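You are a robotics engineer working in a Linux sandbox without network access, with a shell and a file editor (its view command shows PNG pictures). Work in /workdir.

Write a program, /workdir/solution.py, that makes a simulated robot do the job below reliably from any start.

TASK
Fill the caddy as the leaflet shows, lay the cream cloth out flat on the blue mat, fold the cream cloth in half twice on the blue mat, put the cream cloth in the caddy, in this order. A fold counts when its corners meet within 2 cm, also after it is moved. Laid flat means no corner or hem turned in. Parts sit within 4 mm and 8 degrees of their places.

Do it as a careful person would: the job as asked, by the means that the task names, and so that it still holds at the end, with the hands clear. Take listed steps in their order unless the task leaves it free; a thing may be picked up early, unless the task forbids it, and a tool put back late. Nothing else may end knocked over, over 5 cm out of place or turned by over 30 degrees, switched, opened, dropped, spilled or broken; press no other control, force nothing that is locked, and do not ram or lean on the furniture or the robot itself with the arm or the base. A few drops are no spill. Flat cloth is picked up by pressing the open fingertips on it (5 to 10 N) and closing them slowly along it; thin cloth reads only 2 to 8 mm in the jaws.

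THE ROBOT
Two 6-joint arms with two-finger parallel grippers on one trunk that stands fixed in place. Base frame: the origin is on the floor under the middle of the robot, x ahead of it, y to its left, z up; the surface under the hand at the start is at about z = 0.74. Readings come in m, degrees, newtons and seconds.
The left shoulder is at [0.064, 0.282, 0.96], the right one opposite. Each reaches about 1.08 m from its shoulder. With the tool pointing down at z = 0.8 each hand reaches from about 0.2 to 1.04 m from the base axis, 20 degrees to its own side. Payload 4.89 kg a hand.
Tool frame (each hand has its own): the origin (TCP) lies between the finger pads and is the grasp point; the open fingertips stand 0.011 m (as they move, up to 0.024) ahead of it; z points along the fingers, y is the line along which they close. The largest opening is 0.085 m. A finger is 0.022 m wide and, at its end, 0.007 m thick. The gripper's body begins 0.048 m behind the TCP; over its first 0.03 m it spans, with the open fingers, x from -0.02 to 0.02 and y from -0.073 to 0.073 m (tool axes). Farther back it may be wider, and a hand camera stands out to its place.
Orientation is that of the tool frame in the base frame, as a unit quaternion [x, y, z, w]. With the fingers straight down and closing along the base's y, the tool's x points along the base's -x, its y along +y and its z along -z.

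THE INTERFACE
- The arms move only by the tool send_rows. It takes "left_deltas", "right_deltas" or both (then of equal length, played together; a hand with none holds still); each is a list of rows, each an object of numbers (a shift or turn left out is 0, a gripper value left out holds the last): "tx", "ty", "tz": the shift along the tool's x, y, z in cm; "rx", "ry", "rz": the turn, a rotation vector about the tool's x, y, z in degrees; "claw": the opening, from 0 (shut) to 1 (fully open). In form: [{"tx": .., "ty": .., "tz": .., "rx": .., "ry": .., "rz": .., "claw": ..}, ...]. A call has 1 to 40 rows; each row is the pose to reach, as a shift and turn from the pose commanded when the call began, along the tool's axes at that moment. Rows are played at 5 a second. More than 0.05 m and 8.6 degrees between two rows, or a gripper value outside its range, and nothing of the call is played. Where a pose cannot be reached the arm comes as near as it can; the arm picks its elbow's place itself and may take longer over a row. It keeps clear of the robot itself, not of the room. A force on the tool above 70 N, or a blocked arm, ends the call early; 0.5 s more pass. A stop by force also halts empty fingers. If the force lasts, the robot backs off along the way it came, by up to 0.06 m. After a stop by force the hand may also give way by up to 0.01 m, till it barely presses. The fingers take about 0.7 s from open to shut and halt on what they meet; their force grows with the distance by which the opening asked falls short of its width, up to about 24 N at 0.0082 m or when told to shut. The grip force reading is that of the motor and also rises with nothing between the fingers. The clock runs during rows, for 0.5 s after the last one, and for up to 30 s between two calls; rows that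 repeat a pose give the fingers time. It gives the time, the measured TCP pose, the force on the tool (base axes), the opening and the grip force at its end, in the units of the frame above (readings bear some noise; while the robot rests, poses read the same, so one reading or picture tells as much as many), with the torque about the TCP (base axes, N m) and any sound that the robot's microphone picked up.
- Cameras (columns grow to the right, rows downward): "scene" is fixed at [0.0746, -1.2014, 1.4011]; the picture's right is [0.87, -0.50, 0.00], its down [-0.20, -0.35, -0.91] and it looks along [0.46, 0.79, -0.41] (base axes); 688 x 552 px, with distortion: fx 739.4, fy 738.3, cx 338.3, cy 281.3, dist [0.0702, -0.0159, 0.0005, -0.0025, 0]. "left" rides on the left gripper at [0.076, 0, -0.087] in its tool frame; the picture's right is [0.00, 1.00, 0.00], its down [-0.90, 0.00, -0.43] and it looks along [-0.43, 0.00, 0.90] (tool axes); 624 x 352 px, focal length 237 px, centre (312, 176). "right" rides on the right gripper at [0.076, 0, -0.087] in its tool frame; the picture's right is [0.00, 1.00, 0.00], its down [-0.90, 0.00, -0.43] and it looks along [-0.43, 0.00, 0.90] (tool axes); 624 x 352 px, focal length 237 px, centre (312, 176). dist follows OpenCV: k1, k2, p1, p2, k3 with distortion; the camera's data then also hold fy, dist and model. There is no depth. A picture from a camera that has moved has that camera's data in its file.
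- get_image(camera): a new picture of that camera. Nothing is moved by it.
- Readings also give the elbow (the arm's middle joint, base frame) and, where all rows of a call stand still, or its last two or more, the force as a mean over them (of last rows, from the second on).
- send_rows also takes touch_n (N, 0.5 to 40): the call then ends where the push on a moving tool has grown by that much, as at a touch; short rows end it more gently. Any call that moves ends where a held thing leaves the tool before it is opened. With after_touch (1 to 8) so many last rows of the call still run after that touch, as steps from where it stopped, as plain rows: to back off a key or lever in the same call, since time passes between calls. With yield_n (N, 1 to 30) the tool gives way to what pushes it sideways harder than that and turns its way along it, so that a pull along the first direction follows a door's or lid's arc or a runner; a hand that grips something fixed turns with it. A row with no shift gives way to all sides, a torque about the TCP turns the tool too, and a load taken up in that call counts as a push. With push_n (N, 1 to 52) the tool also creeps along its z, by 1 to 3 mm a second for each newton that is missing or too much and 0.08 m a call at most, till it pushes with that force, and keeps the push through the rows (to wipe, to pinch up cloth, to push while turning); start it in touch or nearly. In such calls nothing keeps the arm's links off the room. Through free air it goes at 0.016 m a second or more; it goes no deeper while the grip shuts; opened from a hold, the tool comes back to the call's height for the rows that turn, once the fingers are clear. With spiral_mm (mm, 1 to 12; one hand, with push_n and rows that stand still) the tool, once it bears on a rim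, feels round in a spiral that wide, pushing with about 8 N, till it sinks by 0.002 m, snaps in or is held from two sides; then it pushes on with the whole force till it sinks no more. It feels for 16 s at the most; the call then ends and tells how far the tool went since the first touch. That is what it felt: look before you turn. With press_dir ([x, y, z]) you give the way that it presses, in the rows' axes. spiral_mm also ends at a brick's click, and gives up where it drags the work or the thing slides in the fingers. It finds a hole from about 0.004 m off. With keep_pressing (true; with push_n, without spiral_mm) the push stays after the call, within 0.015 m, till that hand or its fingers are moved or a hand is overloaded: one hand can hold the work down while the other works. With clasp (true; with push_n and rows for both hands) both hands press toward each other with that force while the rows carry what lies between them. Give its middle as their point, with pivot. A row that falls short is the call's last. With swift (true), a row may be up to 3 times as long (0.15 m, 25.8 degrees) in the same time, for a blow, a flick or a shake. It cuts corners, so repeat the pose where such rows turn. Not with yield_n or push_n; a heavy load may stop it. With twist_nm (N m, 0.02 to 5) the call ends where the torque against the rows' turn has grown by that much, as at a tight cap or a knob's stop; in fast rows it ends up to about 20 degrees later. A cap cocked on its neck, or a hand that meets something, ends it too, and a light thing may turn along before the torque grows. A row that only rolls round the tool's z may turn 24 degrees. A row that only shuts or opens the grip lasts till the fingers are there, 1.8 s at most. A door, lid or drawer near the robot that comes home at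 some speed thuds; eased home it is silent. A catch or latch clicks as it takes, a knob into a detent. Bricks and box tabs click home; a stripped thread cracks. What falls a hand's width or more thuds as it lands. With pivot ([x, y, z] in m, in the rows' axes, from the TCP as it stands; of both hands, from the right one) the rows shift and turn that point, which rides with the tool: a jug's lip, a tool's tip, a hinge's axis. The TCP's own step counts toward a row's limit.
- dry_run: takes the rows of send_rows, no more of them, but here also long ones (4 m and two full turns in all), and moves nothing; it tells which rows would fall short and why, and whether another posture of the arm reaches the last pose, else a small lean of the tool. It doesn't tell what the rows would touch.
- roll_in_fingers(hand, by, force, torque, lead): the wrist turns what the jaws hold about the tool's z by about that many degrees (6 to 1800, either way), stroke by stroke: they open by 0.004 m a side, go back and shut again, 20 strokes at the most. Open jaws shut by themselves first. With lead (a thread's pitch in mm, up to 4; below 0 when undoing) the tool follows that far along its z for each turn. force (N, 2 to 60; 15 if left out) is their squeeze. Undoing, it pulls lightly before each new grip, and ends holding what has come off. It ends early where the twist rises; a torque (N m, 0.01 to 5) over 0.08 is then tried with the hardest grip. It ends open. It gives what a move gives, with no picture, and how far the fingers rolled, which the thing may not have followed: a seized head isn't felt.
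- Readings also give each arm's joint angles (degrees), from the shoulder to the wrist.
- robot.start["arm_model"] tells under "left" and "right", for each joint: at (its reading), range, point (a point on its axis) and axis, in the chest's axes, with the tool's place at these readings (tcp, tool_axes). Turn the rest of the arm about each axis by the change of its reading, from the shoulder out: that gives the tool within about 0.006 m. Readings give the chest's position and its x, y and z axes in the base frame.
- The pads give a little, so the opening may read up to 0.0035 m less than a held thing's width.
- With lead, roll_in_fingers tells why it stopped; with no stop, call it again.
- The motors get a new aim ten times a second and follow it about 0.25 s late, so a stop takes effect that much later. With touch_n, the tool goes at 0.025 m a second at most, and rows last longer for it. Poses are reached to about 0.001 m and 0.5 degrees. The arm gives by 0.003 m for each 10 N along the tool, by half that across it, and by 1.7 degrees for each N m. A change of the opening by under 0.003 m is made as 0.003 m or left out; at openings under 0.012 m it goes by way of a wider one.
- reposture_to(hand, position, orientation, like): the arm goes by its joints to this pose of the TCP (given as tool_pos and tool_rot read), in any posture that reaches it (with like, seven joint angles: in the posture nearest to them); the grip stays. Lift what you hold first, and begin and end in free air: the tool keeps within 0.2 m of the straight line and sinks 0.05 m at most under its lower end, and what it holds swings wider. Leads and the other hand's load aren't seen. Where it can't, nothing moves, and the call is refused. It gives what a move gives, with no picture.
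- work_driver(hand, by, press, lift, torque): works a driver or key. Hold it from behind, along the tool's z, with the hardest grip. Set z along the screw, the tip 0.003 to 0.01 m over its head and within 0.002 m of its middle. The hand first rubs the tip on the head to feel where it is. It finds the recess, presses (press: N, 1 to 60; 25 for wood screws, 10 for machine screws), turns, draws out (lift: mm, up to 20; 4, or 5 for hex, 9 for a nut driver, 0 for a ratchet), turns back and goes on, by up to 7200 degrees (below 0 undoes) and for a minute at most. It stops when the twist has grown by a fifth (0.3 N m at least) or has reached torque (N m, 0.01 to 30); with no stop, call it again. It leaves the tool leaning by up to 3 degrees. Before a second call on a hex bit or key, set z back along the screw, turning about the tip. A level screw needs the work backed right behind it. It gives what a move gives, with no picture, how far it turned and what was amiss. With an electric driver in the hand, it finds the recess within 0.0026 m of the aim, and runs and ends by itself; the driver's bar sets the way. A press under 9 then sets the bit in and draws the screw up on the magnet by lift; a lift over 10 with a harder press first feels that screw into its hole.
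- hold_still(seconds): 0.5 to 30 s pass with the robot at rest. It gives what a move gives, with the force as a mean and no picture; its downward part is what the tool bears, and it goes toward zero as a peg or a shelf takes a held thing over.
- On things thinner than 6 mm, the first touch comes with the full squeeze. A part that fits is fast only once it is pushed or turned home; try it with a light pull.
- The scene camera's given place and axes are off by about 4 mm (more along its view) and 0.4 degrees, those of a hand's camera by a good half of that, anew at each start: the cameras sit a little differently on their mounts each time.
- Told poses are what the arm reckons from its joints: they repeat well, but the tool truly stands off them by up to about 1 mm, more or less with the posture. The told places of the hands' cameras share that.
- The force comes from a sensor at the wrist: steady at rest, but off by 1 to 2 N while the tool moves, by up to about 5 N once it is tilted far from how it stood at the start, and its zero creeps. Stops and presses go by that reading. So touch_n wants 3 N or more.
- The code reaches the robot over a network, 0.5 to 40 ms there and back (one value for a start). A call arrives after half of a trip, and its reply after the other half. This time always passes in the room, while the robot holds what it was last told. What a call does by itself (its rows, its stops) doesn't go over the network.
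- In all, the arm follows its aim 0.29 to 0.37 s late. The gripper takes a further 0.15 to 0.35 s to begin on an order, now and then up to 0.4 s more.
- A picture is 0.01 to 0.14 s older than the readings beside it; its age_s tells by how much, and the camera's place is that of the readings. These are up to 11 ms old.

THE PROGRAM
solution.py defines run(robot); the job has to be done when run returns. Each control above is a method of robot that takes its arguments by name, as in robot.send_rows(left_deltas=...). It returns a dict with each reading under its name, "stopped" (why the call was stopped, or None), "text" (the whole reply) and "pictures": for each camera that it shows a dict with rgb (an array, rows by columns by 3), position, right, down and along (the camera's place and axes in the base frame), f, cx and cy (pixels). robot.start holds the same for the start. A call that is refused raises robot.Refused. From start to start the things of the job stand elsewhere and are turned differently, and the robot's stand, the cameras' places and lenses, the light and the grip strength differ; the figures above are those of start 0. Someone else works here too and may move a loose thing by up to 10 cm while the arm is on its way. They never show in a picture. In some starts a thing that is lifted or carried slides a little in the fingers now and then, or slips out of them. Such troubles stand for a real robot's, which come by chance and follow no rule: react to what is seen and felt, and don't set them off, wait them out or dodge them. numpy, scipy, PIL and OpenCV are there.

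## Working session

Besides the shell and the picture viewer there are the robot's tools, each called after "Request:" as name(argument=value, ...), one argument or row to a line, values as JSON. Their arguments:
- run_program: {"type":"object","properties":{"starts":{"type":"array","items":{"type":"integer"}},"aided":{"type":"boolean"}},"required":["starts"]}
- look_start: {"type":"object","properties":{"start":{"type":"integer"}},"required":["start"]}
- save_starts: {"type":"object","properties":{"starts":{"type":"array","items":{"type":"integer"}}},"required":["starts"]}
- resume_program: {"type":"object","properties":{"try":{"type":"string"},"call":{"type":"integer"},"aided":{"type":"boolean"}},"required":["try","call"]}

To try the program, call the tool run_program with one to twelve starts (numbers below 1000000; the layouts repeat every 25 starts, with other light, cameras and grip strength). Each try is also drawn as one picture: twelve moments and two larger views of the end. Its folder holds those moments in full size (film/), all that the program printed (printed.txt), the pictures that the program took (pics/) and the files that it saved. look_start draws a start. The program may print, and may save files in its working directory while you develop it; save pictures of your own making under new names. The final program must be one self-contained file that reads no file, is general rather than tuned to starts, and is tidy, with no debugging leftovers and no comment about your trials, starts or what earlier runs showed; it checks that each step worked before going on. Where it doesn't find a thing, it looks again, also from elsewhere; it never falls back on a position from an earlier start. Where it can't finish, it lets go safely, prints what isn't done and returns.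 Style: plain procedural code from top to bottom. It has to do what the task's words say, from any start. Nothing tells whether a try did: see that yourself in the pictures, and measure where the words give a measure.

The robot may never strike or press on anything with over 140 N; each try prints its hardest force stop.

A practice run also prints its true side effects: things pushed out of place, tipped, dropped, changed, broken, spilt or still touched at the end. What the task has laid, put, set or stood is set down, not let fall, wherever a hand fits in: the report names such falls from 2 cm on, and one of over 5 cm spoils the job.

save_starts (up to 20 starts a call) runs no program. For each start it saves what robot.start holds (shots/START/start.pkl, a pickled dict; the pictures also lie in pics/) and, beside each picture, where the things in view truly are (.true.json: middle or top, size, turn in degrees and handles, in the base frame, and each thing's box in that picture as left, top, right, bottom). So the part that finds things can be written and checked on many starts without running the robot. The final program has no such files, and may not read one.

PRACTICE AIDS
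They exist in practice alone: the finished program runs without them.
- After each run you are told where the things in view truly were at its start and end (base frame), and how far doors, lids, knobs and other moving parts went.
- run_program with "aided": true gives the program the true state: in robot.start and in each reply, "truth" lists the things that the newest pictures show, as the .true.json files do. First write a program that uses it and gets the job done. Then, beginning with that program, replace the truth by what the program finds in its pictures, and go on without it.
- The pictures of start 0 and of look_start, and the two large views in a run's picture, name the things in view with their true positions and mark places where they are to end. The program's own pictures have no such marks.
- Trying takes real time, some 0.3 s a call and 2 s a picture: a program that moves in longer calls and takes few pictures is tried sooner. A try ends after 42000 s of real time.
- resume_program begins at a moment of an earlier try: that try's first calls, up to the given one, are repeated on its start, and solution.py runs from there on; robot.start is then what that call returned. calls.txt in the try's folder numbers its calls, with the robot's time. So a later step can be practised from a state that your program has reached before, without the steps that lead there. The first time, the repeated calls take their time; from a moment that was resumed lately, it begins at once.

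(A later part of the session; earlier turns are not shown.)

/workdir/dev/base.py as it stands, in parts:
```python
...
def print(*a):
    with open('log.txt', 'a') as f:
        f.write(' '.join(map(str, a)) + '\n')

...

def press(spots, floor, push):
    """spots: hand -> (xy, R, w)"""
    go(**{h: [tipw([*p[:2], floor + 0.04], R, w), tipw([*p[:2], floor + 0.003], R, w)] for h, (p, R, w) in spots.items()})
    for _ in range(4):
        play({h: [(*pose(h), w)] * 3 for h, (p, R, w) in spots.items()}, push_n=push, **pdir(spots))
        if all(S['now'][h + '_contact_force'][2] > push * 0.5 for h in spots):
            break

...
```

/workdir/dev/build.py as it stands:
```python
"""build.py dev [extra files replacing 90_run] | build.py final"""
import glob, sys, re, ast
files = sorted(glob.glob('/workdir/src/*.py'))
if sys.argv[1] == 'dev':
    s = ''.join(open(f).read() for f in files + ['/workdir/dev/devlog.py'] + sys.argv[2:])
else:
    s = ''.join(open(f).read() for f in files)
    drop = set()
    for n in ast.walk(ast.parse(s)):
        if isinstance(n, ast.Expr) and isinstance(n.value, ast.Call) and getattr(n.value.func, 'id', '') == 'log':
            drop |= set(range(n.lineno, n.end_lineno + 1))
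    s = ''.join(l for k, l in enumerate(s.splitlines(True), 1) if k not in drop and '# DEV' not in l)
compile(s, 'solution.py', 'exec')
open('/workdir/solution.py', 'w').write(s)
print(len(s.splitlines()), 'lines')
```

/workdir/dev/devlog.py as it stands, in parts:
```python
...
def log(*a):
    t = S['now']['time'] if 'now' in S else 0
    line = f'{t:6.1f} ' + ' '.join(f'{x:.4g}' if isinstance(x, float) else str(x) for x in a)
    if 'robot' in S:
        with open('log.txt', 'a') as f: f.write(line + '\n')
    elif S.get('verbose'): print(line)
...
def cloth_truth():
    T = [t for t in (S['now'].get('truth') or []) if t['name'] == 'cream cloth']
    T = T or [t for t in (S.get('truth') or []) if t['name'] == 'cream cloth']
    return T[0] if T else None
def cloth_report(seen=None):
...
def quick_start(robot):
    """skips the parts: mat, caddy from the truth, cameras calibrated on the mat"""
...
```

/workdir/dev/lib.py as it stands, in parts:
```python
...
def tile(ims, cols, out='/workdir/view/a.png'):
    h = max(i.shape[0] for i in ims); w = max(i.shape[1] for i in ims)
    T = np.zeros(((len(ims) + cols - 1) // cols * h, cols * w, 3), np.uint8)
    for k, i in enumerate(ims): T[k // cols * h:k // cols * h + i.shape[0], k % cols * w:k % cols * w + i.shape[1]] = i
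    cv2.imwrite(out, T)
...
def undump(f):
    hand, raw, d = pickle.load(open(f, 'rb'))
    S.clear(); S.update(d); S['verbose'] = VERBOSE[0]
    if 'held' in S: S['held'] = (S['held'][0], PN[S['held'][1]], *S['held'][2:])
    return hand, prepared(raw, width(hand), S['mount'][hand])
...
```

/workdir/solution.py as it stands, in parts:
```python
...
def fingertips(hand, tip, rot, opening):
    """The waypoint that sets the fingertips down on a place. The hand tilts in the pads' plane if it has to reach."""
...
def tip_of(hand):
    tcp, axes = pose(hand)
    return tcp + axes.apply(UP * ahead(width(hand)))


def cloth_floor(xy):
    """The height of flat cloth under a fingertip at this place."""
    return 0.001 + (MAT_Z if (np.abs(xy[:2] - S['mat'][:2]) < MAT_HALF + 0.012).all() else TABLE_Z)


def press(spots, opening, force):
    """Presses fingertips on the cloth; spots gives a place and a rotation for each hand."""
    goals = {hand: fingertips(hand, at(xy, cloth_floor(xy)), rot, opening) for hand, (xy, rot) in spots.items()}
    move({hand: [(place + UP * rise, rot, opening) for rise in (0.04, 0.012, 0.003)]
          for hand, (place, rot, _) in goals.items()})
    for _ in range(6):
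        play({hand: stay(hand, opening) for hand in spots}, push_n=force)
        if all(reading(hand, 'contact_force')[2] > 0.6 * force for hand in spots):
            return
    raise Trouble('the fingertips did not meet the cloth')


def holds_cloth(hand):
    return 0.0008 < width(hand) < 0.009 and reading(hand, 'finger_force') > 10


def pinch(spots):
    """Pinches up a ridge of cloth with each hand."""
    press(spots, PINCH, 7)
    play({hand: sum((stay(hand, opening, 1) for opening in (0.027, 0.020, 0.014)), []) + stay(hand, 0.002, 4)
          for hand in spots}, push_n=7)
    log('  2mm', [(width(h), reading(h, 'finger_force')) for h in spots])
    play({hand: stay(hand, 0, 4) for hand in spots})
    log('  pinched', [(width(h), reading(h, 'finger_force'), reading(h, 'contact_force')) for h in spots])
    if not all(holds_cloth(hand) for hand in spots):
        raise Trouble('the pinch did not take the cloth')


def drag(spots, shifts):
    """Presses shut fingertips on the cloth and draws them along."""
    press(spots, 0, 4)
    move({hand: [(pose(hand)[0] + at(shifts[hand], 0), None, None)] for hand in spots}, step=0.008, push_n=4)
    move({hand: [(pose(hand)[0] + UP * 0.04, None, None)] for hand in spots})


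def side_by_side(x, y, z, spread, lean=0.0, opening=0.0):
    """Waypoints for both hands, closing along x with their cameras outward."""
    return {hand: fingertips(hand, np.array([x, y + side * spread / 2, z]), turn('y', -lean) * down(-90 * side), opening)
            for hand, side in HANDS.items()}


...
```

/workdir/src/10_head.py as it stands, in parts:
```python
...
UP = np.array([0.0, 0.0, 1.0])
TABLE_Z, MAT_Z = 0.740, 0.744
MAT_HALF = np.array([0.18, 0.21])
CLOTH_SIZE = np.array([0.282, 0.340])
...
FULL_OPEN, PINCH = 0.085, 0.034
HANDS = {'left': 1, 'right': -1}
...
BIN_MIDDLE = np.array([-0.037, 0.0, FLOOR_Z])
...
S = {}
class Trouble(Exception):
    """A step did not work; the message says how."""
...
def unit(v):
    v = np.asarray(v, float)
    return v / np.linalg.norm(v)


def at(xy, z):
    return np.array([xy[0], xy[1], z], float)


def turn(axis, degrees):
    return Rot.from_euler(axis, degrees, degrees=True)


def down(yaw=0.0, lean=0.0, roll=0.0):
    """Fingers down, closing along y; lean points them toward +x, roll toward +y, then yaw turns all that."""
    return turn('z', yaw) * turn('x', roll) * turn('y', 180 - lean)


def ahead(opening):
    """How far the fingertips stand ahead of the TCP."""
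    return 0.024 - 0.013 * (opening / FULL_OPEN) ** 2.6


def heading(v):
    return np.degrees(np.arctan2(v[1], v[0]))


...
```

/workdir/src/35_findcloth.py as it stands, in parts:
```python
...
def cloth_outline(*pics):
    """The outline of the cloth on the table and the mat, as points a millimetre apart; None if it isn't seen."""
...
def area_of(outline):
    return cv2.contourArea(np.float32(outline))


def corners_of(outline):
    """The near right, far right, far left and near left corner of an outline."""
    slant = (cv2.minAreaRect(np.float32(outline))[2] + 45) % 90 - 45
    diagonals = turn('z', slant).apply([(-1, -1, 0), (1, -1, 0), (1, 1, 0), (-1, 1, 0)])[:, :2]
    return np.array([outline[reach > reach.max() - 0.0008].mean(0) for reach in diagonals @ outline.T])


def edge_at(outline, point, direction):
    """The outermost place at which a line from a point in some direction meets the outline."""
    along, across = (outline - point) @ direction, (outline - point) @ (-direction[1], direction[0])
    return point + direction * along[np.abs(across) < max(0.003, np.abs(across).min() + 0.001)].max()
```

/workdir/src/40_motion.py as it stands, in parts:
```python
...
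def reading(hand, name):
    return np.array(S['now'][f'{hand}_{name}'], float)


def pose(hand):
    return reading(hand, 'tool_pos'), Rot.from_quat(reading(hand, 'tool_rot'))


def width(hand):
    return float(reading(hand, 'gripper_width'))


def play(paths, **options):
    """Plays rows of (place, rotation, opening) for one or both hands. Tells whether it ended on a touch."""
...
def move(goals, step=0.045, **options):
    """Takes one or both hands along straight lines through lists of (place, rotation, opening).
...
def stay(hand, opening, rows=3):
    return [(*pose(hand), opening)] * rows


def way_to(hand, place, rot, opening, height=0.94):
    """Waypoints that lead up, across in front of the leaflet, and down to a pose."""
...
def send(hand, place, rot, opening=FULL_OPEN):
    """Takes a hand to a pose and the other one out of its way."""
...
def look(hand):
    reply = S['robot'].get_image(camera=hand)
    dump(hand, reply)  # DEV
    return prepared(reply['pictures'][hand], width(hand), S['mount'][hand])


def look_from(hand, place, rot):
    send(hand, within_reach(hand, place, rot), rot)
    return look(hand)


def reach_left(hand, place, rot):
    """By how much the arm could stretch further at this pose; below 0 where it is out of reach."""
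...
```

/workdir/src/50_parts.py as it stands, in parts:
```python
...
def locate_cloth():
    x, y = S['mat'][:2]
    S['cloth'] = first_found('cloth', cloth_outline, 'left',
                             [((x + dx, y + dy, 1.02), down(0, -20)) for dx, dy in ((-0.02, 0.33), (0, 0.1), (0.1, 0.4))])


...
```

```bash
cd /workdir && tail -45 runs/038_start17/log.txt; echo; tail -14 runs/038_start9/log.txt; echo; tail -14 runs/038_start2/log.txt; echo; tail -14 runs/038_start20/log.txt
```

```text
 104.2   carry 0.02
 107.0    foot 0.9412 0.6211
 107.0   held [-0.0305  0.0606  0.065 ] [0.0033 0.0065 1.    ] | err [ 0.5 -0.4  0. ] tilt 0
 109.7   set [ 0.0002 -0.      0.    ]
 112.3   grip right [0.6751 0.0657 0.819 ] z [ 0.  0. -1.] yaw 45 room 0.176
 116.5    fit stain stick 1707 0.6979 [-0.0004 -0.0001  1.    ]
 116.5   close [0.6741 0.0655 0.744 ] shift [-0.0009 -0.0002 -0.    ] axis [-0.0004 -0.0001  1.    ] | err [-0.9 -0.5 -0. ] tilt 0
 122.2   width 0.0239 44.6
 122.2   carry 0.02
 127.1    foot 0.666 0.3671
 127.1   held [ 0.0831 -0.3234 -0.0087] [ 0.0013 -0.0007  1.    ] | err [ 0.6 -1.4  8.4] tilt 0
 127.1   caddy [0.003  0.2532 0.    ] 0.8647 | err [0.7 0.3 0. ] tilt 0
 131.6   down True 0.008262 [-0.1  0.3  1.6] [-0.06  0.02  0.  ]
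 133.4   push [ 0.0001 -0.0009  0.0084] [ 0.6 -0.7  7.8] [ 0.02 -0.06 -0.01]
 137.2    foot 0.7925 0.443
 137.2   held [-0.2191 -0.3022 -0.0224] [0.0028 0.0008 1.    ] | err [ 0.6 -1.5  8.1] tilt 0
 137.2   caddy [-0.2507 -0.0641  0.    ] 0.8588 | err [0.4 0.2 0. ] tilt 0
 141.7   down True 0.008234 [-0.2 -0.2  1.4] [-0.02 -0.07  0.  ]
 143.5   push [ 0.0003 -0.0006  0.0082] [-1.9 -2.5 10.9] [-0.05 -0.19 -0.01]
 147.3    foot 0.8113 0.4367
 147.3   held [ 0.1922 -0.3019  0.0166] [ 0.002  -0.0014  1.    ] | err [ 0.7 -1.9  7.9] tilt 0
 147.3   caddy [0.1692 0.1952 0.    ] 0.8118 | err [0.6 0.4 0. ] tilt 0
 151.8   down True 0.008253 [-0.4 -1.8  1. ] [ 0.2  -0.02  0.  ]
 153.6   push [ 0.0014 -0.0007  0.0083] [-2.5 -1.6 10.8] [ 0.13 -0.01  0.01]
 157.4    foot 0.8526 0.4747
 157.4   held [ 0.0491 -0.3335  0.    ] [0.0018 0.0016 1.    ] | err [ 0.1 -2.2  7.8] tilt 0
 157.4   caddy [0.0584 0.0286 0.    ] 0.8353 | err [0.7 0.4 0. ] tilt 0
 160.4   down True 0.03915 [-0.2 -0.1  0.3] [ 0.01 -0.05  0.01]
 162.2   push [0.0002 0.0013 0.039 ] [-1.3 -1.3 10.1] [ 0.01  0.03 -0.01]
 165.4    foot 0.9193 0.4937
 165.4   held [ 0.0342 -0.5884  0.0021] [0.0011 0.0058 1.    ] | err [ 0.4 -2.6  8.2] tilt 0
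 165.4   caddy [0.0127 0.1262 0.    ] 0.7765 | err [0.7 0.6 0. ] tilt 0
 168.4   down True 0.03904 [ 0.1 -0.7  0.5] [0.11 0.   0.  ]
 170.3   push [-0.0002  0.0005  0.039 ] [-0.3 -1.5 10.4] [ 0.13 -0.06 -0.01]
 173.4    foot 0.9273 0.5063
 173.4   held [ 0.0418 -0.0788  0.0588] [-0.0004  0.0057  1.    ] | err [ 0.  -2.8  8.6] tilt 0
 173.4   caddy [-0.0304 -0.0141  0.    ] 0.8412 | err [0.6 0.6 0. ] tilt 0
 177.9   down True 0.008208 [ 0.6 -0.4  0. ] [-0.03 -0.02  0.  ]
 179.8   push [-0.     -0.0015  0.0082] [ 0.7 -1.3 10.4] [ 0.17 -0.1  -0.01]
 183.9   carry 0.12
 189.4    foot 0.9291 0.4969
 189.4   held [-0.0183 -0.6715 -0.0174] [ 0.0002 -0.0016  1.    ] | err [-0.1 -3.4  8.4] tilt 0
 191.5   set [-0.0001 -0.0001  0.0082]
 193.9 TROUBLE the stain stick does not go in [array([0.5999, 0.4455, 0.9794]), array([0.6742, 0.0679, 0.9001])]
 196.0 GAVE UP the stain stick does not go in

 248.8   close [ 0.7213 -0.1341  0.744 ] shift [-0.0009  0.0005 -0.    ] axis [0.0002 0.0001 1.    ] | err [-0.7 -0.1  0.5] tilt 0
 254.2   width 0.0459 42.1
 254.2   carry 0.02
 260.0    foot 0 0.6038
 260.0   held [ 0.0323  0.2038 -0.1636] [0.0012 0.0015 1.    ] | err [-0.  -0.2 -0.5] tilt 1
 260.0   caddy [ 0.067  -0.0917  0.    ] 0.8021 | err [-0.1  0.1  0. ] tilt 0
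 260.0   roll [-0.3738  0.0691  0.    ] 0.835 | err [-0.7 -0.5  0. ] tilt 0
 263.9   down True -0.0001844 [ 0.   0.9 -0.2] [-0.08  0.02  0.01]
 267.6 seated? stopper 0.56374663
 267.6   in | err [ 0.7 -0.6  0.5] tilt 0
 274.9   cloth 0.09076 true [[-233, 220, -25], [36, 185, 1], [69, 524, -3], [-211, 559, -3]] open 1.0 top 0.746 sides 273 341 282 340 seen-true [[18, -5], [-1, -1], [-3, 1], [-4, -1]]
 281.5   2mm [(0.0025, array(20.5)), (0.0015, array(0.1))]
 287.7   pinched [(0.0025, array(19.8), array([-0.3, -2.3,  6.6])), (0.0015, array(0.), array([0.1, 2.2, 6.8]))]
 287.7 GAVE UP the pinch did not take the cloth

 264.9   carry 0.02
 270.8    foot 0 0.7212
 270.8   held [-0.1553  0.2182 -0.1351] [-0.0018  0.0045  1.    ] | err [ 0.5 -0.1 -0.2] tilt 1
 270.8   caddy [ 0.0908 -0.447   0.    ] 0.8925 | err [ 0.4 -0.1  0. ] tilt 0
 270.8   roll [-0.4748  0.1083  0.    ] 0.8889 | err [-0.2 -0.5  0. ] tilt 0
 275.7   down True -0.003764 [-0.2  0.3  5.5] [-0.1  -0.06 -0.01]
 280.0 seated? stopper 0.6473082
 280.0   in | err [0.3 0.4 0.5] tilt 0
 287.2   cloth 0.03862 true [[-168, 221, -3], [-36, 211, -3], [-10, 443, -3], [-175, 448, -1]] open 0.41 top 0.781 PAIRS [-132.   10.] [-165.    5.] seen-true [[2, -1], [1, 0], [0, 0], [1, 0]]
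 295.9   2mm [(0.0019, array(33.8)), (0.0024, array(0.9))]
 297.7   pinched [(0.0019, array(33.6), array([-1. , -0.1,  6.6])), (0.0019, array(33.8), array([-0.1,  0.5,  6.8]))]
 302.3   hang true [[-231, -133, 89], [-226, -141, 149], [-239, 124, 167], [-241, 185, 98]] open 0.14 top 1.005 PAIRS [-5.  8.] [-2. 61.]
 313.4   cloth 0.04537 true [[-99, -138, 1], [-24, -143, 1], [-13, 133, 1], [-93, 197, 2]] open 0.49 top 0.785 PAIRS [-75.   5.] [-80.  64.] seen-true [[1, 1], [64, -8], [54, 14], [1, -1]]
 326.9   cloth 0.06263 true [[-94, -137, 1], [29, -145, 1], [43, 138, 2], [-93, 194, 2]] open 0.66 top 0.776 PAIRS [-123.    8.] [-136.   56.] seen-true [[1, 1], [55, -13], [61, 5], [1, -1]]

 261.5   carry 0.02
 267.4    foot 0 0.3365
 267.4   held [-0.0444  0.0147 -0.1005] [-0.0027  0.0024  1.    ] | err [-0.4 -0.  -0.1] tilt 0
 267.4   caddy [ 0.2618 -0.0448  0.    ] 0.8316 | err [-0.   0.9  0. ] tilt 0
 267.4   roll [-0.3025 -0.3664  0.    ] 0.7716 | err [-0.2  0.3  0. ] tilt 0
 272.1   down True -0.005099 [ 1.3 -0.3  3.9] [ 0.03  0.07 -0.01]
 276.1 seated? stopper 0.6169452
 276.1   in | err [ 0.1 -0.4  0.5] tilt 0
 283.3   cloth 0.08562 true [[-234, 180, -31], [32, 169, 1], [36, 509, -3], [-232, 520, -28]] open 1.0 top 0.745 sides 268 340 269 340 seen-true [[19, -2], [-1, -1], [-1, -1], [17, 2]]
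 290.4   2mm [(0.0022, array(3.5)), (0.0022, array(2.9))]
 292.3   pinched [(0.0019, array(36.8), array([ 1.5, -0.6,  5.6])), (0.0019, array(36.8), array([-0.3, -0.6,  7. ]))]
 296.8   hang true [[-244, -154, 16], [-222, -168, 216], [-215, 170, 223], [-243, 187, 25]] open 0.13 top 1.002 sides 202 338 201 341
 307.4   cloth 0.07149 true [[-176, -158, 1], [43, -165, 1], [46, 170, 1], [-174, 184, 1]] open 0.8 top 0.764 sides 219 335 220 342 seen-true [[0, 2], [0, 0], [0, -1], [0, -1]]
 322.2   cloth 0.09017 true [[-176, -158, 1], [103, -166, 1], [106, 170, 1], [-174, 184, 1]] open 1.0 top 0.76 sides 279 336 280 342 seen-true [[0, 2], [-2, 0], [0, -1], [0, -1]]
```

```bash
cd /workdir && nproc && ls runs/038_start2 runs/038_start2/pics | tail -22 && cat > dev/t19.py <<'E'
exec(open('/workdir/dev/lib.py').read())
ims=[]
for r,n in (('038_start2',6),('038_start20',2)):
    for f in sorted(glob.glob(f'runs/{r}/d*see_cloth*.pkl')+glob.glob(f'runs/{r}/d*listcomp*.pkl'))[-n:]:
        h,p=undump(f); print(f,h)
        ims.append(p['rgb'][...,::-1].astype(np.uint8))
tile(ims,2)
E
python3 dev/t19.py
```

```text
2
171_right.json
171_right.png
178_right.json
178_right.png
183_right.json
183_right.png
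185_left.json
185_left.png
188_left.json
188_left.png
189_right.json
189_right.png
195_scene.json
195_scene.png
200_left.json
200_left.png
201_right.json
201_right.png
208_left.json
208_left.png
209_right.json
209_right.png
runs/038_start2/d041_see_cloth.pkl left
runs/038_start2/d042_see_cloth.pkl right
runs/038_start2/d043_see_cloth.pkl left
runs/038_start2/d044_see_cloth.pkl right
runs/038_start2/d045_see_cloth.pkl left
runs/038_start2/d046_see_cloth.pkl right
runs/038_start20/d045_see_cloth.pkl left
runs/038_start20/d046_see_cloth.pkl right
```

View /workdir/view/a.png

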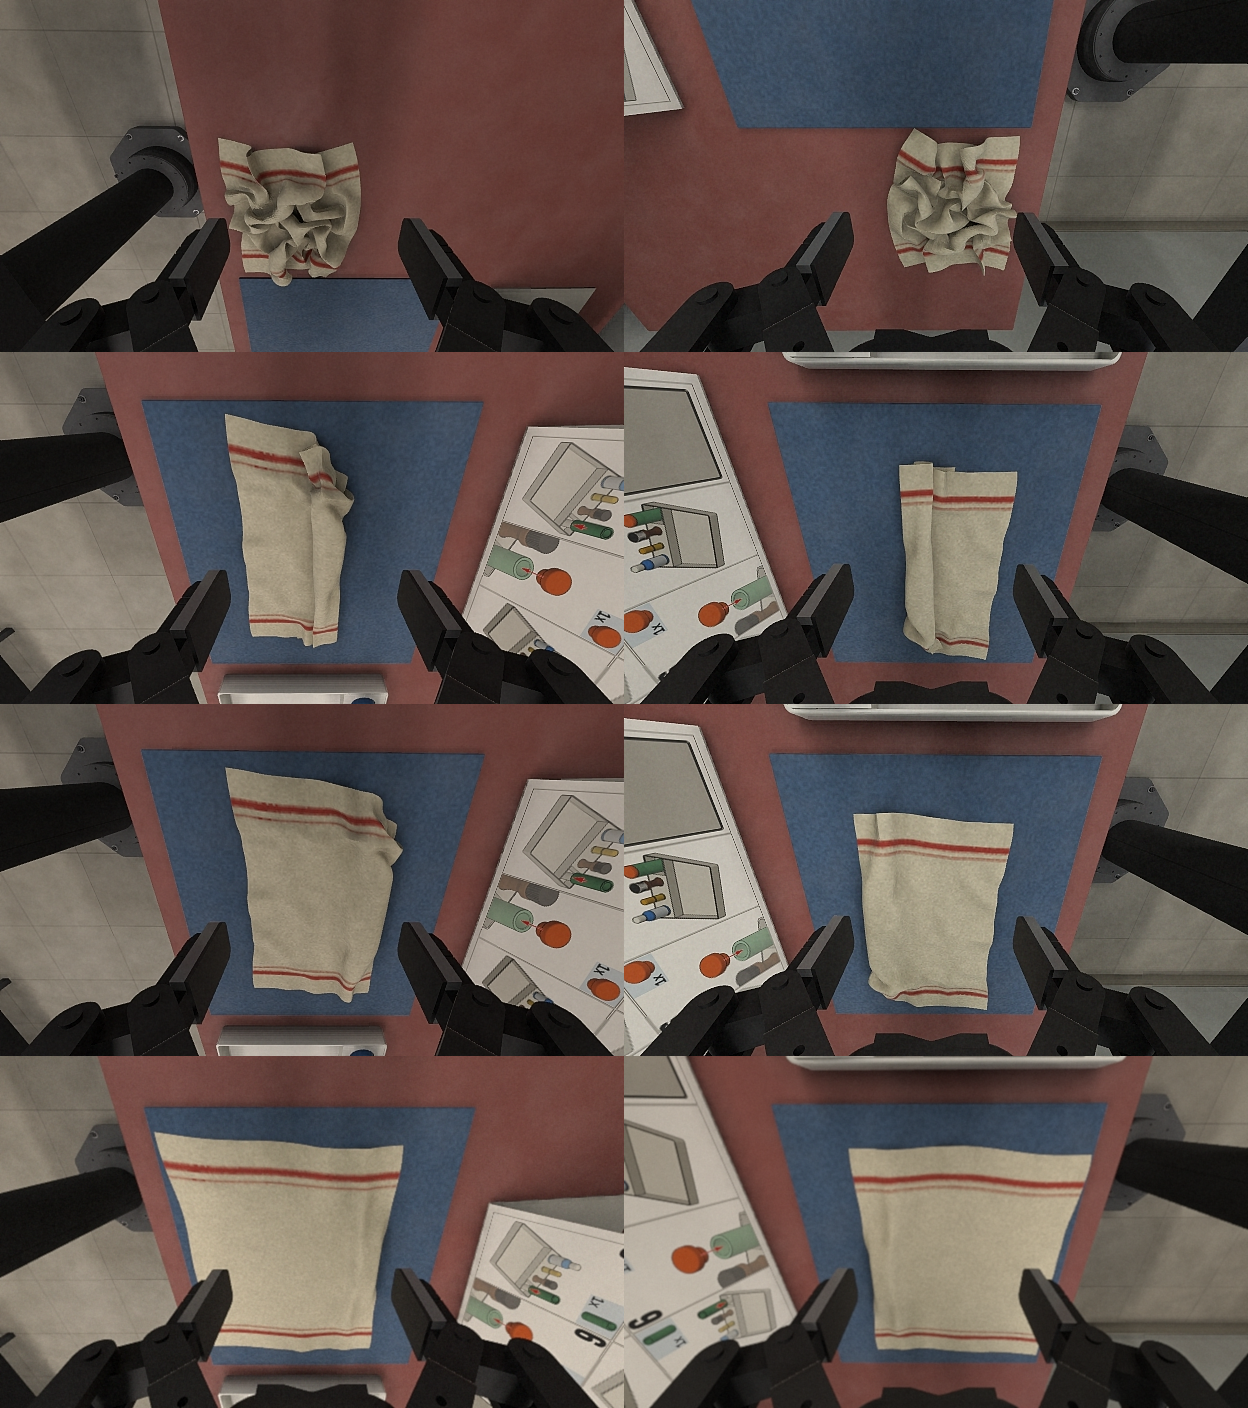

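```bash
cd /workdir && for d in runs/03[5-8]_*; do echo "$d: $(grep -c . $d/log.txt) $(grep -E 'TROUBLE|SLID' $d/log.txt | cut -c1-75 | tr '\n' '|')"; done; grep -l "left the tool" runs/0[0-2]*/printed.txt | head -20
```

```text
runs/035_start2: 24  242.3    SLID in hand 0.6383 0.7266|
runs/036_start2: 54  310.4    SLID in hand 0.6265 0.8298| 315.8    SLID in hand 0.665 0.7367|
runs/037_start11: 118 
runs/037_start14: 115  156.2    SLID in hand 0.4506 0.5367|
runs/037_start18: 122  218.4 TROUBLE stopped in row 4 (right hand): the held thing left the tool;|
runs/037_start4: 114 
runs/037_start6: 64  153.2 TROUBLE stopped in row 14 (left hand): the held thing left the tool;| 159.8 TROUBLE the clothes brush does not stand [array([0.5596, 0.2875, 0.9|
runs/037_start7: 122   80.5 TROUBLE stopped in row 5 (right hand): the held thing left the tool;|
runs/037_start8: 115  155.3    SLID in hand 0.4071 0.6377|
runs/037_start9: 114 
runs/038_start17: 83  193.9 TROUBLE the stain stick does not go in [array([0.5999, 0.4455, 0.979|
runs/038_start2: 120 
runs/038_start20: 120 
runs/038_start9: 118 
runs/007_start35/printed.txt
runs/007_start60/printed.txt
runs/009_start85/printed.txt
```

```bash
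cd /workdir && grep -B6 -A3 "left the tool" runs/007_start35/printed.txt runs/009_start85/printed.txt | cut -c1-220 | head -50; grep -B4 -A6 TROUBLE runs/037_start18/log.txt runs/037_start7/log.txt | cut -c1-200; grep -c "" runs/0[1-2]*/printed.txt | wc -l
```

```text
runs/007_start35/printed.txt-     left [0.6985, 0.4191, 0.7652] F [-1.2, -0.4, 7.1] w 0.014 g 0.4
runs/007_start35/printed.txt-     right [0.7277, 0.1206, 0.7662] F [-0.9, 0.6, 7.7] w 0.0204 g 1.1
runs/007_start35/printed.txt-[22s sim 9.9] closed stop=None
runs/007_start35/printed.txt-     left [0.6989, 0.419, 0.7648] F [-1.0, -0.4, 6.6] w 0.0 g 27.6
runs/007_start35/printed.txt-     right [0.7278, 0.1211, 0.7654] F [0.6, 1.0, 6.7] w 0.0 g 27.5
runs/007_start35/printed.txt-   CLOTH  [[0.436, 0.418, 0.731], [0.471, 0.079, 0.741], [0.736, 0.103, 0.746], [0.712, 0.438, 0.741]] 1.0 0.748
runs/007_start35/printed.txt:[26s sim 11.1] lift stop=stopped in row 3 (right hand): the held thing left the tool; the commanded pose is now the measured one
runs/007_start35/printed.txt-     left [0.6759, 0.4167, 0.8086] F [-0.2, -0.4, -0.8] w 0.0 g 27.3
runs/007_start35/printed.txt-     right [0.7055, 0.1169, 0.808] F [0.6, -0.6, -0.4] w 0.0 g 27.3
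runs/007_start35/printed.txt-   CLOTH  [[0.437, 0.418, 0.729], [0.47, 0.079, 0.741], [0.742, 0.103, 0.746], [0.715, 0.437, 0.741]] 1.0 0.748
--
runs/009_start85/printed.txt-   CLOTH  [[0.437, 0.417, 0.719], [0.464, 0.078, 0.741], [0.745, 0.101, 0.746], [0.709, 0.44, 0.741]] 1.0 0.746
runs/009_start85/printed.txt-[35s sim 12.9] closed stop=None
runs/009_start85/printed.txt-     left [0.6568, 0.4122, 0.7649] F [-1.6, 0.2, 6.5] w 0.0025 g 4.6
runs/009_start85/printed.txt-     right [0.6867, 0.1181, 0.765] F [-1.5, -0.5, 8.6] w 0.0009 g 1.1
runs/009_start85/printed.txt:[40s sim 14.2] hang stop=stopped in row 4 (right hand): the held thing left the tool; the commanded pose is now the measured one
runs/009_start85/printed.txt-     left [0.6238, 0.4136, 0.8481] F [-0.5, 0.0, -0.7] w 0.0025 g 4.7
runs/009_start85/printed.txt-     right [0.6473, 0.1165, 0.8479] F [0.4, 0.0, -0.4] w 0.0003 g 0.0
runs/009_start85/printed.txt-   CLOTH  [[0.44, 0.433, 0.737], [0.489, 0.096, 0.744], [0.762, 0.153, 0.741], [0.613, 0.431, 0.785]] 0.83 0.837
runs/037_start18/log.txt- 211.0    fit lint roll 5060 0.913 [-0.001  -0.0024  1.    ]
runs/037_start18/log.txt- 211.0   close [ 0.7748 -0.084   0.7439] shift [-0.0008 -0.0001 -0.0001] axis [-0.001  -0.0024  1.    ] | err [-0.3 -0.1 -0.1] tilt 0
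runs/037_start18/log.txt- 217.2   width 0.0432 9.1
runs/037_start18/log.txt- 217.2   carry 0.02
runs/037_start18/log.txt: 218.4 TROUBLE stopped in row 4 (right hand): the held thing left the tool; the commanded pose is now the measured one [array([0.5603, 0.2766, 0.9788]), array([ 0.7748, -0.084
runs/037_start18/log.txt- 223.3    fit lint roll 1027 0.9327 [ 0.0005 -0.0009  1.    ]
runs/037_start18/log.txt- 223.3   saw lint roll [ 0.7736 -0.0815  0.744 ] [ 0.0005 -0.0009  1.    ]
runs/037_start18/log.txt- 223.3   grip right [ 0.7737 -0.0816  0.824 ] z [ 0.  0. -1.] yaw 45 room 0.1771
runs/037_start18/log.txt- 226.8    fit lint roll 5032 0.8743 [-0.0013 -0.0026  1.    ]
runs/037_start18/log.txt- 226.8   close [ 0.7734 -0.0824  0.7439] shift [-0.0003 -0.0009 -0.0001] axis [-0.0013 -0.0026  1.    ] | err [-0.7 -0.5 -0.1] tilt 0
runs/037_start18/log.txt- 232.4   width 0.0422 7.4
--
runs/037_start7/log.txt-  71.5    fit starch bottle 2237 0.816 [-0.0013 -0.0014  1.    ]
runs/037_start7/log.txt-  71.5   close [ 0.6751 -0.0858  0.7441] shift [ 0.0002 -0.0016  0.0001] axis [-0.0013 -0.0014  1.    ] | err [0.  0.1 0.1] tilt 0
runs/037_start7/log.txt-  78.5   width 0.0396 39.0
runs/037_start7/log.txt-  78.5   carry 0.02
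runs/037_start7/log.txt:  80.5 TROUBLE stopped in row 5 (right hand): the held thing left the tool; the commanded pose is now the measured one [array([0.5588, 0.2756, 0.9796]), array([ 0.6772, -0.1225
runs/037_start7/log.txt-  87.3    fit starch bottle 465.3 0.7941 [0.0023 0.     1.    ]
runs/037_start7/log.txt-  87.3   saw starch bottle [ 0.6881 -0.1001  0.744 ] [0.0023 0.     1.    ]
runs/037_start7/log.txt-  87.3   grip right [ 0.6883 -0.1001  0.828 ] z [ 0.  0. -1.] yaw 45 room 0.1598
runs/037_start7/log.txt-  90.9    fit starch bottle 2223 0.8175 [-0.0012 -0.0007  1.    ]
runs/037_start7/log.txt-  90.9   close [ 0.689  -0.1001  0.7441] shift [0.0007 0.     0.0001] axis [-0.0012 -0.0007  1.    ] | err [-0.1 -0.1  0.1] tilt 0
runs/037_start7/log.txt-  97.7   width 0.0399 41.3
54
```

```bash
cd /workdir
cat > dev/t20.py <<'E'
exec(open('/workdir/dev/lib.py').read())
mats = sorted({(.675,-.105),(.675,-.005),(.725,-.055),(.675,-.055),(.625,-.105),(.775,-.055),(.625,-.155),(.725,-.155),(.675,.045),(.775,-.105),(.725,.045),(.675,-.155),(.625,-.055)})
def R(hand, tip, rot): return reach_left(hand, np.array(tip) - rot.apply(UP*0.024), rot)
for mx,my in mats:
    out=[]
    for near,far in (('left','right'),('right','left')):
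        best=[]
        for y0 in np.arange(-0.19,0.01,0.02):
            xn=mx-0.16; xf=xn+0.125
            path=[(my,0.745,0),(my,0.92,0),(my+y0-0.02,0.92,0),(my+y0+0.193,0.756,-20),(my+y0+0.21,0.84,-10)]
            m=min(min(R(near,(xn,y,z),turn('x',r)*down()),R(far,(xf,y,z),turn('x',r)*down(0,-22))) for y,z,r in path)
            best.append((round(m,3),round(y0,2)))
        out.append(max(best))
    print(mx,my,out)
E
python3 dev/t20.py
```

```text
0.625 -0.155 [(np.float64(0.113), np.float64(-0.07)), (np.float64(0.013), np.float64(-0.01))]
0.625 -0.105 [(np.float64(0.119), np.float64(-0.11)), (np.float64(0.045), np.float64(-0.01))]
0.625 -0.055 [(np.float64(0.113), np.float64(-0.17)), (np.float64(0.075), np.float64(-0.01))]
0.675 -0.155 [(np.float64(0.084), np.float64(-0.07)), (np.float64(-0.023), np.float64(-0.01))]
0.675 -0.105 [(np.float64(0.078), np.float64(-0.11)), (np.float64(0.008), np.float64(-0.01))]
0.675 -0.055 [(np.float64(0.084), np.float64(-0.17)), (np.float64(0.037), np.float64(-0.01))]
0.675 -0.005 [(np.float64(0.066), np.float64(-0.19)), (np.float64(0.064), np.float64(-0.01))]
0.675 0.045 [(np.float64(0.035), np.float64(-0.19)), (np.float64(0.07), np.float64(-0.03))]
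0.725 -0.155 [(np.float64(0.043), np.float64(-0.09)), (np.float64(-0.06), np.float64(-0.01))]
0.725 -0.055 [(np.float64(0.043), np.float64(-0.19)), (np.float64(-0.002), np.float64(-0.01))]
0.725 0.045 [(np.float64(-0.004), np.float64(-0.19)), (np.float64(0.038), np.float64(-0.03))]
0.775 -0.105 [(np.float64(0.005), np.float64(-0.13)), (np.float64(-0.07), np.float64(-0.01))]
0.775 -0.055 [(np.float64(0.01), np.float64(-0.19)), (np.float64(-0.043), np.float64(-0.01))]
```

```bash
cd /workdir && python3 - <<'E'
s = open('src/60_cloth.py').read()
head = s[:s.index('def press(spots')]
body = '''def press(spots, opening, force):
    """Presses fingertips on the cloth; spots gives a place and a rotation for each hand."""
    goals = {hand: fingertips(hand, at(xy, cloth_floor(xy)), rot, opening) for hand, (xy, rot) in spots.items()}
    move({hand: [(place + UP * rise, rot, opening) for rise in (0.04, 0.012, 0.003)]
          for hand, (place, rot, _) in goals.items()})
    for _ in range(6):
        play({hand: stay(hand, opening) for hand in spots}, push_n=force)
        if all(reading(hand, 'contact_force')[2] > 0.6 * force for hand in spots):
            return
    raise Trouble('the fingertips did not meet the cloth')


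def holds_cloth(hand):
    return 0.0008 < width(hand) < 0.012 and reading(hand, 'finger_force') > 12


def check_hold(hands):
    if not all(holds_cloth(hand) for hand in hands):
        raise Trouble('the cloth is not in the fingers')


def pinch(spots):
    """Pinches up a ridge of cloth with each hand."""
    press(spots, PINCH, 7)
    play({hand: sum((stay(hand, opening, 1) for opening in (0.027, 0.020, 0.014)), []) + stay(hand, 0.005, 3)
          for hand in spots}, push_n=7)
    log('  5mm', [(width(h), reading(h, 'finger_force')) for h in spots])
    play({hand: stay(hand, 0, 3) for hand in spots})
    log('  pinched', [(width(h), reading(h, 'finger_force'), reading(h, 'contact_force')) for h in spots])
    for _ in range(2):
        weak = [hand for hand in spots if reading(hand, 'finger_force') < 20]
        if weak:
            play({hand: stay(hand, 0.013, 1) + stay(hand, 0, 3) for hand in weak})
            log('  AGAIN', [(width(h), reading(h, 'finger_force'), reading(h, 'contact_force')) for h in spots])
    check_hold(spots)


def drag(spots, shifts, force=4):
    """Presses shut fingertips on the cloth and draws them along."""
    press(spots, 0, force)
    move({hand: [(pose(hand)[0] + at(shifts[hand], 0), None, None)] for hand in spots}, step=0.008, push_n=force)
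    move({hand: [(pose(hand)[0] + UP * 0.04, None, None)] for hand in spots})


def side_by_side(x, y, z, spread, lean=0.0, opening=0.0):
    """Waypoints for both hands, closing along x with their cameras outward."""
    return {hand: fingertips(hand, np.array([x, y + side * spread / 2, z]), turn('y', -lean) * down(-90 * side), opening)
            for hand, side in HANDS.items()}


def together(*stages, **options):
    """Takes the hands through stages, each of which holds a waypoint for each hand."""
    return move({hand: [stage[hand] for stage in stages] for hand in stages[0]}, **options)


def see_cloth(middle):
    """The cloth's outline from both hands' cameras."""
    views = side_by_side(middle[0], middle[1], 0.93, 0.24, opening=FULL_OPEN)
    move({hand: way_to(hand, *view) for hand, view in views.items()})
    outline = cloth_outline(*[look(hand) for hand in HANDS])
    if outline is None:
        raise Trouble('the cloth is not where it was')
    S['cloth'] = outline
    log('  cloth', area_of(outline), cloth_report(corners_of(outline)))
    return outline


# ---------------------------------------------------------------- laying the cloth flat

def stretch(outline):
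    """Draws the far corners of a crumpled cloth away from the rest and from each other."""
    corners = corners_of(outline)
    x = corners[[0, 3], 0].mean() + CLOTH_SIZE[0]
    y = corners[1, 1] + 0.005 if beside_mat(corners[1] + (0, 0.014)) else S['mat'][1] - CLOTH_SIZE[1] / 2
    goals = {'right': (x, y), 'left': (x, y + CLOTH_SIZE[1])}
    starts = {'right': corners[1], 'left': corners[2]}
    drag({hand: (starts[hand] - (0.014, 0.016 * side), down(-90 * side)) for hand, side in HANDS.items()},
         {hand: goals[hand] - starts[hand] for hand in HANDS}, 6)


def beside_mat(xy):
    return (np.abs(xy[:2] - S['mat'][:2]) > MAT_HALF).any()


def lay_out(outline):
    """Hangs the cloth from its far corners and draws it onto the mat."""
    inset, margin = 0.045, 0.024
    _, right, left, _ = corners_of(outline)
    along = unit(left - right)
    outward = np.array([along[1], -along[0]])
    pinch({hand: (corner - outward * inset - along * side * margin, down(heading(outward) - 90 * side))
           for (hand, side), corner in zip(HANDS.items(), (left, right))})
    (x, y), spread = np.mean([tip_of(hand) for hand in HANDS], 0)[:2], np.linalg.norm(tip_of('left') - tip_of('right'))
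    full = CLOTH_SIZE[1] - 2 * margin - 0.003
    hang, flap = CLOTH_SIZE[0] - inset - PINCH / 2, inset - PINCH / 2
    near, middle = S['mat'][:2] - (MAT_HALF[0] - 0.01, 0)
    together({hand: (pose(hand)[0] + UP * 0.03, None, 0) for hand in HANDS},
             side_by_side(x - 0.06, y, 0.77 + hang, min(spread, full)),
             side_by_side(near - 0.03, middle, 0.77 + hang, full), step=0.035)
    log('  hang', cloth_report())
    check_hold(HANDS)
    end = near + hang + 0.01
    together(*[side_by_side(x, middle, z, full) for x, z in
               ((near - 0.02, MAT_Z + hang), (end - 0.07, 0.80), (end, 0.80))], step=0.025)
    together(side_by_side(end, middle, MAT_Z + flap + 0.005, full), side_by_side(end - 0.8 * flap, middle, 0.753, full),
             step=0.01)
    move({hand: stay(hand, 0.03) + [(pose(hand)[0] + UP * 0.06, None, None)] for hand in HANDS})


def smooth(outline):
    """Draws the far corners outward, which opens the pinched ridges."""
    corners = corners_of(outline)
    spots, shifts = {}, {}
    for (hand, side), corner in zip(HANDS.items(), corners[[2, 1]]):
        edge = edge_at(outline, corner - (0.05, side * 0.022), np.array([1.0, 0]))
        spots[hand] = edge - (0.012, 0), down(-90 * side)
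        goal = max(corners[[0, 3], 0].max() + CLOTH_SIZE[0] + 0.01, S['mat'][0] + 0.135)
        shifts[hand] = goal - edge[0], 0.003 * side
    drag(spots, shifts)


def is_flat(outline):
    corners = corners_of(outline)
    sides = np.linalg.norm(corners - np.roll(corners, 1, 0), axis=1)
    log('  sides', sides * 1000)
    return (np.abs(sides - np.tile(CLOTH_SIZE[::-1], 2)) < 0.009).all() and area_of(outline) > 0.92 * CLOTH_SIZE.prod()


def lay_flat():
    locate_cloth()
    outline = see_cloth(S['cloth'].mean(0) + (0.03, 0))
    for _ in range(2):
        if area_of(outline) < 0.65 * CLOTH_SIZE.prod():
            stretch(outline)
            outline = see_cloth(outline.mean(0) + (0.05, 0.04))
        lay_out(outline)
        outline = see_cloth(S['mat'])
        for _ in range(2):
            smooth(outline)
            outline = see_cloth(S['mat'])
            if is_flat(outline):
                return outline
    raise Trouble('the cloth does not lie flat')


# ---------------------------------------------------------------- folding the cloth

def first_fold(outline):
    """Lifts the cloth by its middle line and lays it down doubled, the open edge toward the robot."""
    corners = corners_of(outline)
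    ends = {'right': corners[:2].mean(0), 'left': corners[2:].mean(0)}
    along = unit(ends['left'] - ends['right'])
    pinch({hand: (edge_at(outline, ends[hand], side * along) - side * 0.018 * along, down(heading(along) - 90 - 90 * side))
           for hand, side in HANDS.items()})
    log('  mid', cloth_report(), [tip_of(h) - S['mat'] for h in HANDS])
    (x, y), spread = np.mean([tip_of(hand) for hand in HANDS], 0)[:2], np.linalg.norm(tip_of('left') - tip_of('right'))
    hang, near, middle = (CLOTH_SIZE[0] - PINCH) / 2, S['mat'][0] - 0.18, S['mat'][1]
    together(side_by_side(x, y, 0.76 + hang, spread), side_by_side(near - 0.03, middle, 0.76 + hang, spread), step=0.03)
    log('  hang', cloth_report())
    check_hold(HANDS)
    end = near + hang + 0.02
    together(*[side_by_side(x, middle, z, spread, lean) for x, z, lean in
               ((near - 0.01, MAT_Z + hang, 0), (end - 0.05, 0.79, -15), (end, 0.753, -30))], step=0.015)
    log('  laid', cloth_report())
    together(*[side_by_side(x, middle, z, spread, lean, 0.015) for x, z, lean in
               [(end, 0.753, -30)] * 2 + [(end + 0.03, 0.78, -30), (end + 0.03, 0.82, -20)]], step=0.015)


def in_line(hands, y, z, roll=0.0, opening=0.0):
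    """Waypoints for both hands one behind the other, closing along y; hands gives each one's x and lean."""
    return {hand: fingertips(hand, np.array([x, y, z]), down(0, lean, roll), opening) for hand, (x, lean) in hands.items()}


def second_fold(outline):
    """Lifts the doubled cloth by its middle and lays it down, the ends toward the caddy."""
    corners = corners_of(outline)
    middle = corners.mean(0)
    near, far = (edge_at(outline, middle, np.array([sign, 0]))[0] for sign in (-1, 1))
    hang, y = (CLOTH_SIZE[1] - PINCH) / 2, middle[1]
    plans = []
    for first, second in (('left', 'right'), ('right', 'left')):
        hands = {first: (near + 0.004, 0), second: (far - 0.018, -22)}
        for start in S['mat'][1] + np.arange(-0.17, 0, 0.02):
            stages = (start - 0.02, 0.92, 0), (start + hang + 0.04, 0.756, -20), (start + hang + 0.06, 0.84, -10)
            reach = min(reach_left(hand, (x, y, z) - down(0, lean, roll).apply(UP * ahead(0)), down(0, lean, roll))
                        for hand, (x, lean) in hands.items() for y, z, roll in stages)
            plans.append((min(reach, 0.03), hands, start))
    _, hands, start = max(plans, key=lambda plan: plan[0])
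    log('  plan', _, hands, start - S['mat'][1], 'near', near - S['mat'][0], 'width', far - near)
    together({hand: fingertips(hand, np.array([x + (0.03 if lean else -0.03), y + 0.13 * HANDS[hand], 0.9]), down(0, lean), PINCH)
              for hand, (x, lean) in hands.items()}, in_line(hands, y, 0.80, opening=PINCH))
    pinch({hand: ((x, y), down(0, lean)) for hand, (x, lean) in hands.items()})
    log('  mid', cloth_report(), [tip_of(h) - S['mat'] for h in HANDS])
    together(in_line(hands, y, 0.765 + hang), in_line(hands, start - 0.02, 0.765 + hang), step=0.02)
    log('  hang', cloth_report())
    check_hold(HANDS)
    end = start + hang + 0.04
    together(in_line(hands, start, MAT_Z + hang), in_line(hands, end - 0.07, 0.79, -10), in_line(hands, end, 0.755, -20),
             step=0.012)
    log('  laid', cloth_report())
    together(*[in_line(hands, y, z, roll, 0.02) for y, z, roll in
               [(end, 0.755, -20)] * 2 + [(end + 0.02, 0.785, -20), (end + 0.02, 0.84, -10)]], step=0.015)
    move({hand: [(at(pose(hand)[0] + (0, 0.12 * side, 0), 0.94), None, None)] for hand, side in HANDS.items()})


# ---------------------------------------------------------------- putting the cloth in the caddy

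def gather_end(edge):
    """Takes all layers at the folded cloth's end: one finger stands on the cloth, the other pushes the edges up to it."""
    gap, roll = 0.06, 2
    press({'right': (edge + (0, gap / 2 - 0.006), down(0, 0, roll))}, gap, 8)
    for _ in range(4):
        force, torque = reading('right', 'contact_force'), reading('right', 'torque')
        lopsided = (torque[0] - 0.02 * force[1]) / force[2] / (gap / 2 + 0.003)
        log('  lopsided', roll, lopsided)
        if abs(lopsided) < 0.5:
            break
        roll += np.sign(lopsided)
        play({'right': [(pose('right')[0], down(0, 0, roll), gap)] * 4}, push_n=8)
    tcp, axes = pose('right')
    play({'right': [(tcp + (0, (gap - opening) / 2, 0), axes, opening)
                    for opening in np.r_[np.linspace(gap, 0.016, 6)[1:], 0.016, 0.016]]}, push_n=8)
    play({'right': [(pose('right')[0] + (0, 0.002, 0), axes, 0.004)] * 5}, push_n=3)
    log('  4mm', width('right'), reading('right', 'finger_force'))
    play({'right': stay('right', 0, 4)})
    log('  gathered', width('right'), reading('right', 'finger_force'), cloth_report())
    check_hold(['right'])


def stow(outline):
    """Draws the folded cloth by its end over the caddy's wall and lays it in the bin."""
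    corners = corners_of(outline)
    inset = 0.05
    edge = edge_at(outline, np.array([corners[0, 0] + inset, corners[:, 1].mean()]), np.array([0, -1.0]))
    send('right', at(edge, 0.86), down(), 0.06)
    gather_end(edge)
    place, rot = S['caddy']
    middle = place + rot.apply(BIN_MIDDLE)

    def over_bin(y, z, roll=0, opening=0.0):
        return fingertips('right', at(middle + rot.apply((inset - 0.07, y, 0)), z), rot * down(0, 0, roll), opening)

    move({'right': [(pose('right')[0] + (0, -0.01, 0.024), None, 0), over_bin(0.17, 0.81, 10), over_bin(0.10, 0.81, 10),
                    over_bin(0.03, 0.79, 10)]}, step=0.015)
    log('  over', cloth_report())
    check_hold(['right'])
    move({'right': [over_bin(-0.02, 0.775, 10), over_bin(-0.06, 0.752)]}, step=0.015)
    log('  laid', cloth_report())
    move({'right': [over_bin(-0.06, 0.751, 0, 0.016)] * 2
          + [over_bin(-0.052 - opening / 2, 0.751, 0, opening) for opening in (0.026, 0.036, 0.046, 0.056, 0.056)]
          + [over_bin(-0.08, z, 0, 0.056) for z in (0.79, 0.85)]}, step=0.015)
    look_from('right', middle + (0.02, 0, 0.17), down(0, -20))
    log('  END', cloth_report())
'''
open('src/60_cloth.py','w').write(head+body)
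E
cat > dev/c1.py <<'E'

def run(robot):
    quick_start(robot)
    try:
        outline = lay_flat()
        log('FOLD1'); first_fold(outline)
        outline = see_cloth(S['mat'] - (0.09, 0, 0))
        log('FOLD2'); second_fold(outline)
        outline = see_cloth(np.array(cloth_truth()['own_corners']).mean(0) + (0.07, 0.08, 0))
        if spread_true() < 0.05:
            log('STOW'); stow(outline)
    except Trouble as trouble:
        log('GAVE UP', trouble)
E
cat >> dev/devlog.py <<'E'
def spread_true():
    C = np.array(cloth_truth()['own_corners'])
    return np.linalg.norm(C[:, None] - C[None], axis=-1).max()
E
python3 - <<'E'
s=open('/workdir/dev/devlog.py').read()
s=s.replace("""    if D.max() < 250: s += f" SPREAD {D.max():.0f}\"""","""    if D.max() < 120:
        return f"at {np.round((C.mean(0) - S['mat']) * 1000).astype(int).tolist()} {np.round((C - C.mean(0)) * 1000).astype(int).tolist()} top {t['top_z']} SPREAD {D.max():.0f}\"""")
open('/workdir/dev/devlog.py','w').write(s)
E
python3 dev/build.py dev dev/c1.py && grep -n "beside_mat" src/*.py | head
```

```text
1391 lines
src/30_findparts.py:46:    beside_mat = (np.abs(floor[..., :2] - S['mat'][:2]) > MAT_HALF + 0.005).any(-1)
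src/30_findparts.py:47:    maps['blue'], maps['mat'] = maps['blue'] + maps['mat'] * beside_mat, maps['mat'] * ~beside_mat
src/60_cloth.py:98:    y = corners[1, 1] + 0.005 if beside_mat(corners[1] + (0, 0.014)) else S['mat'][1] - CLOTH_SIZE[1] / 2
src/60_cloth.py:105:def beside_mat(xy):
```

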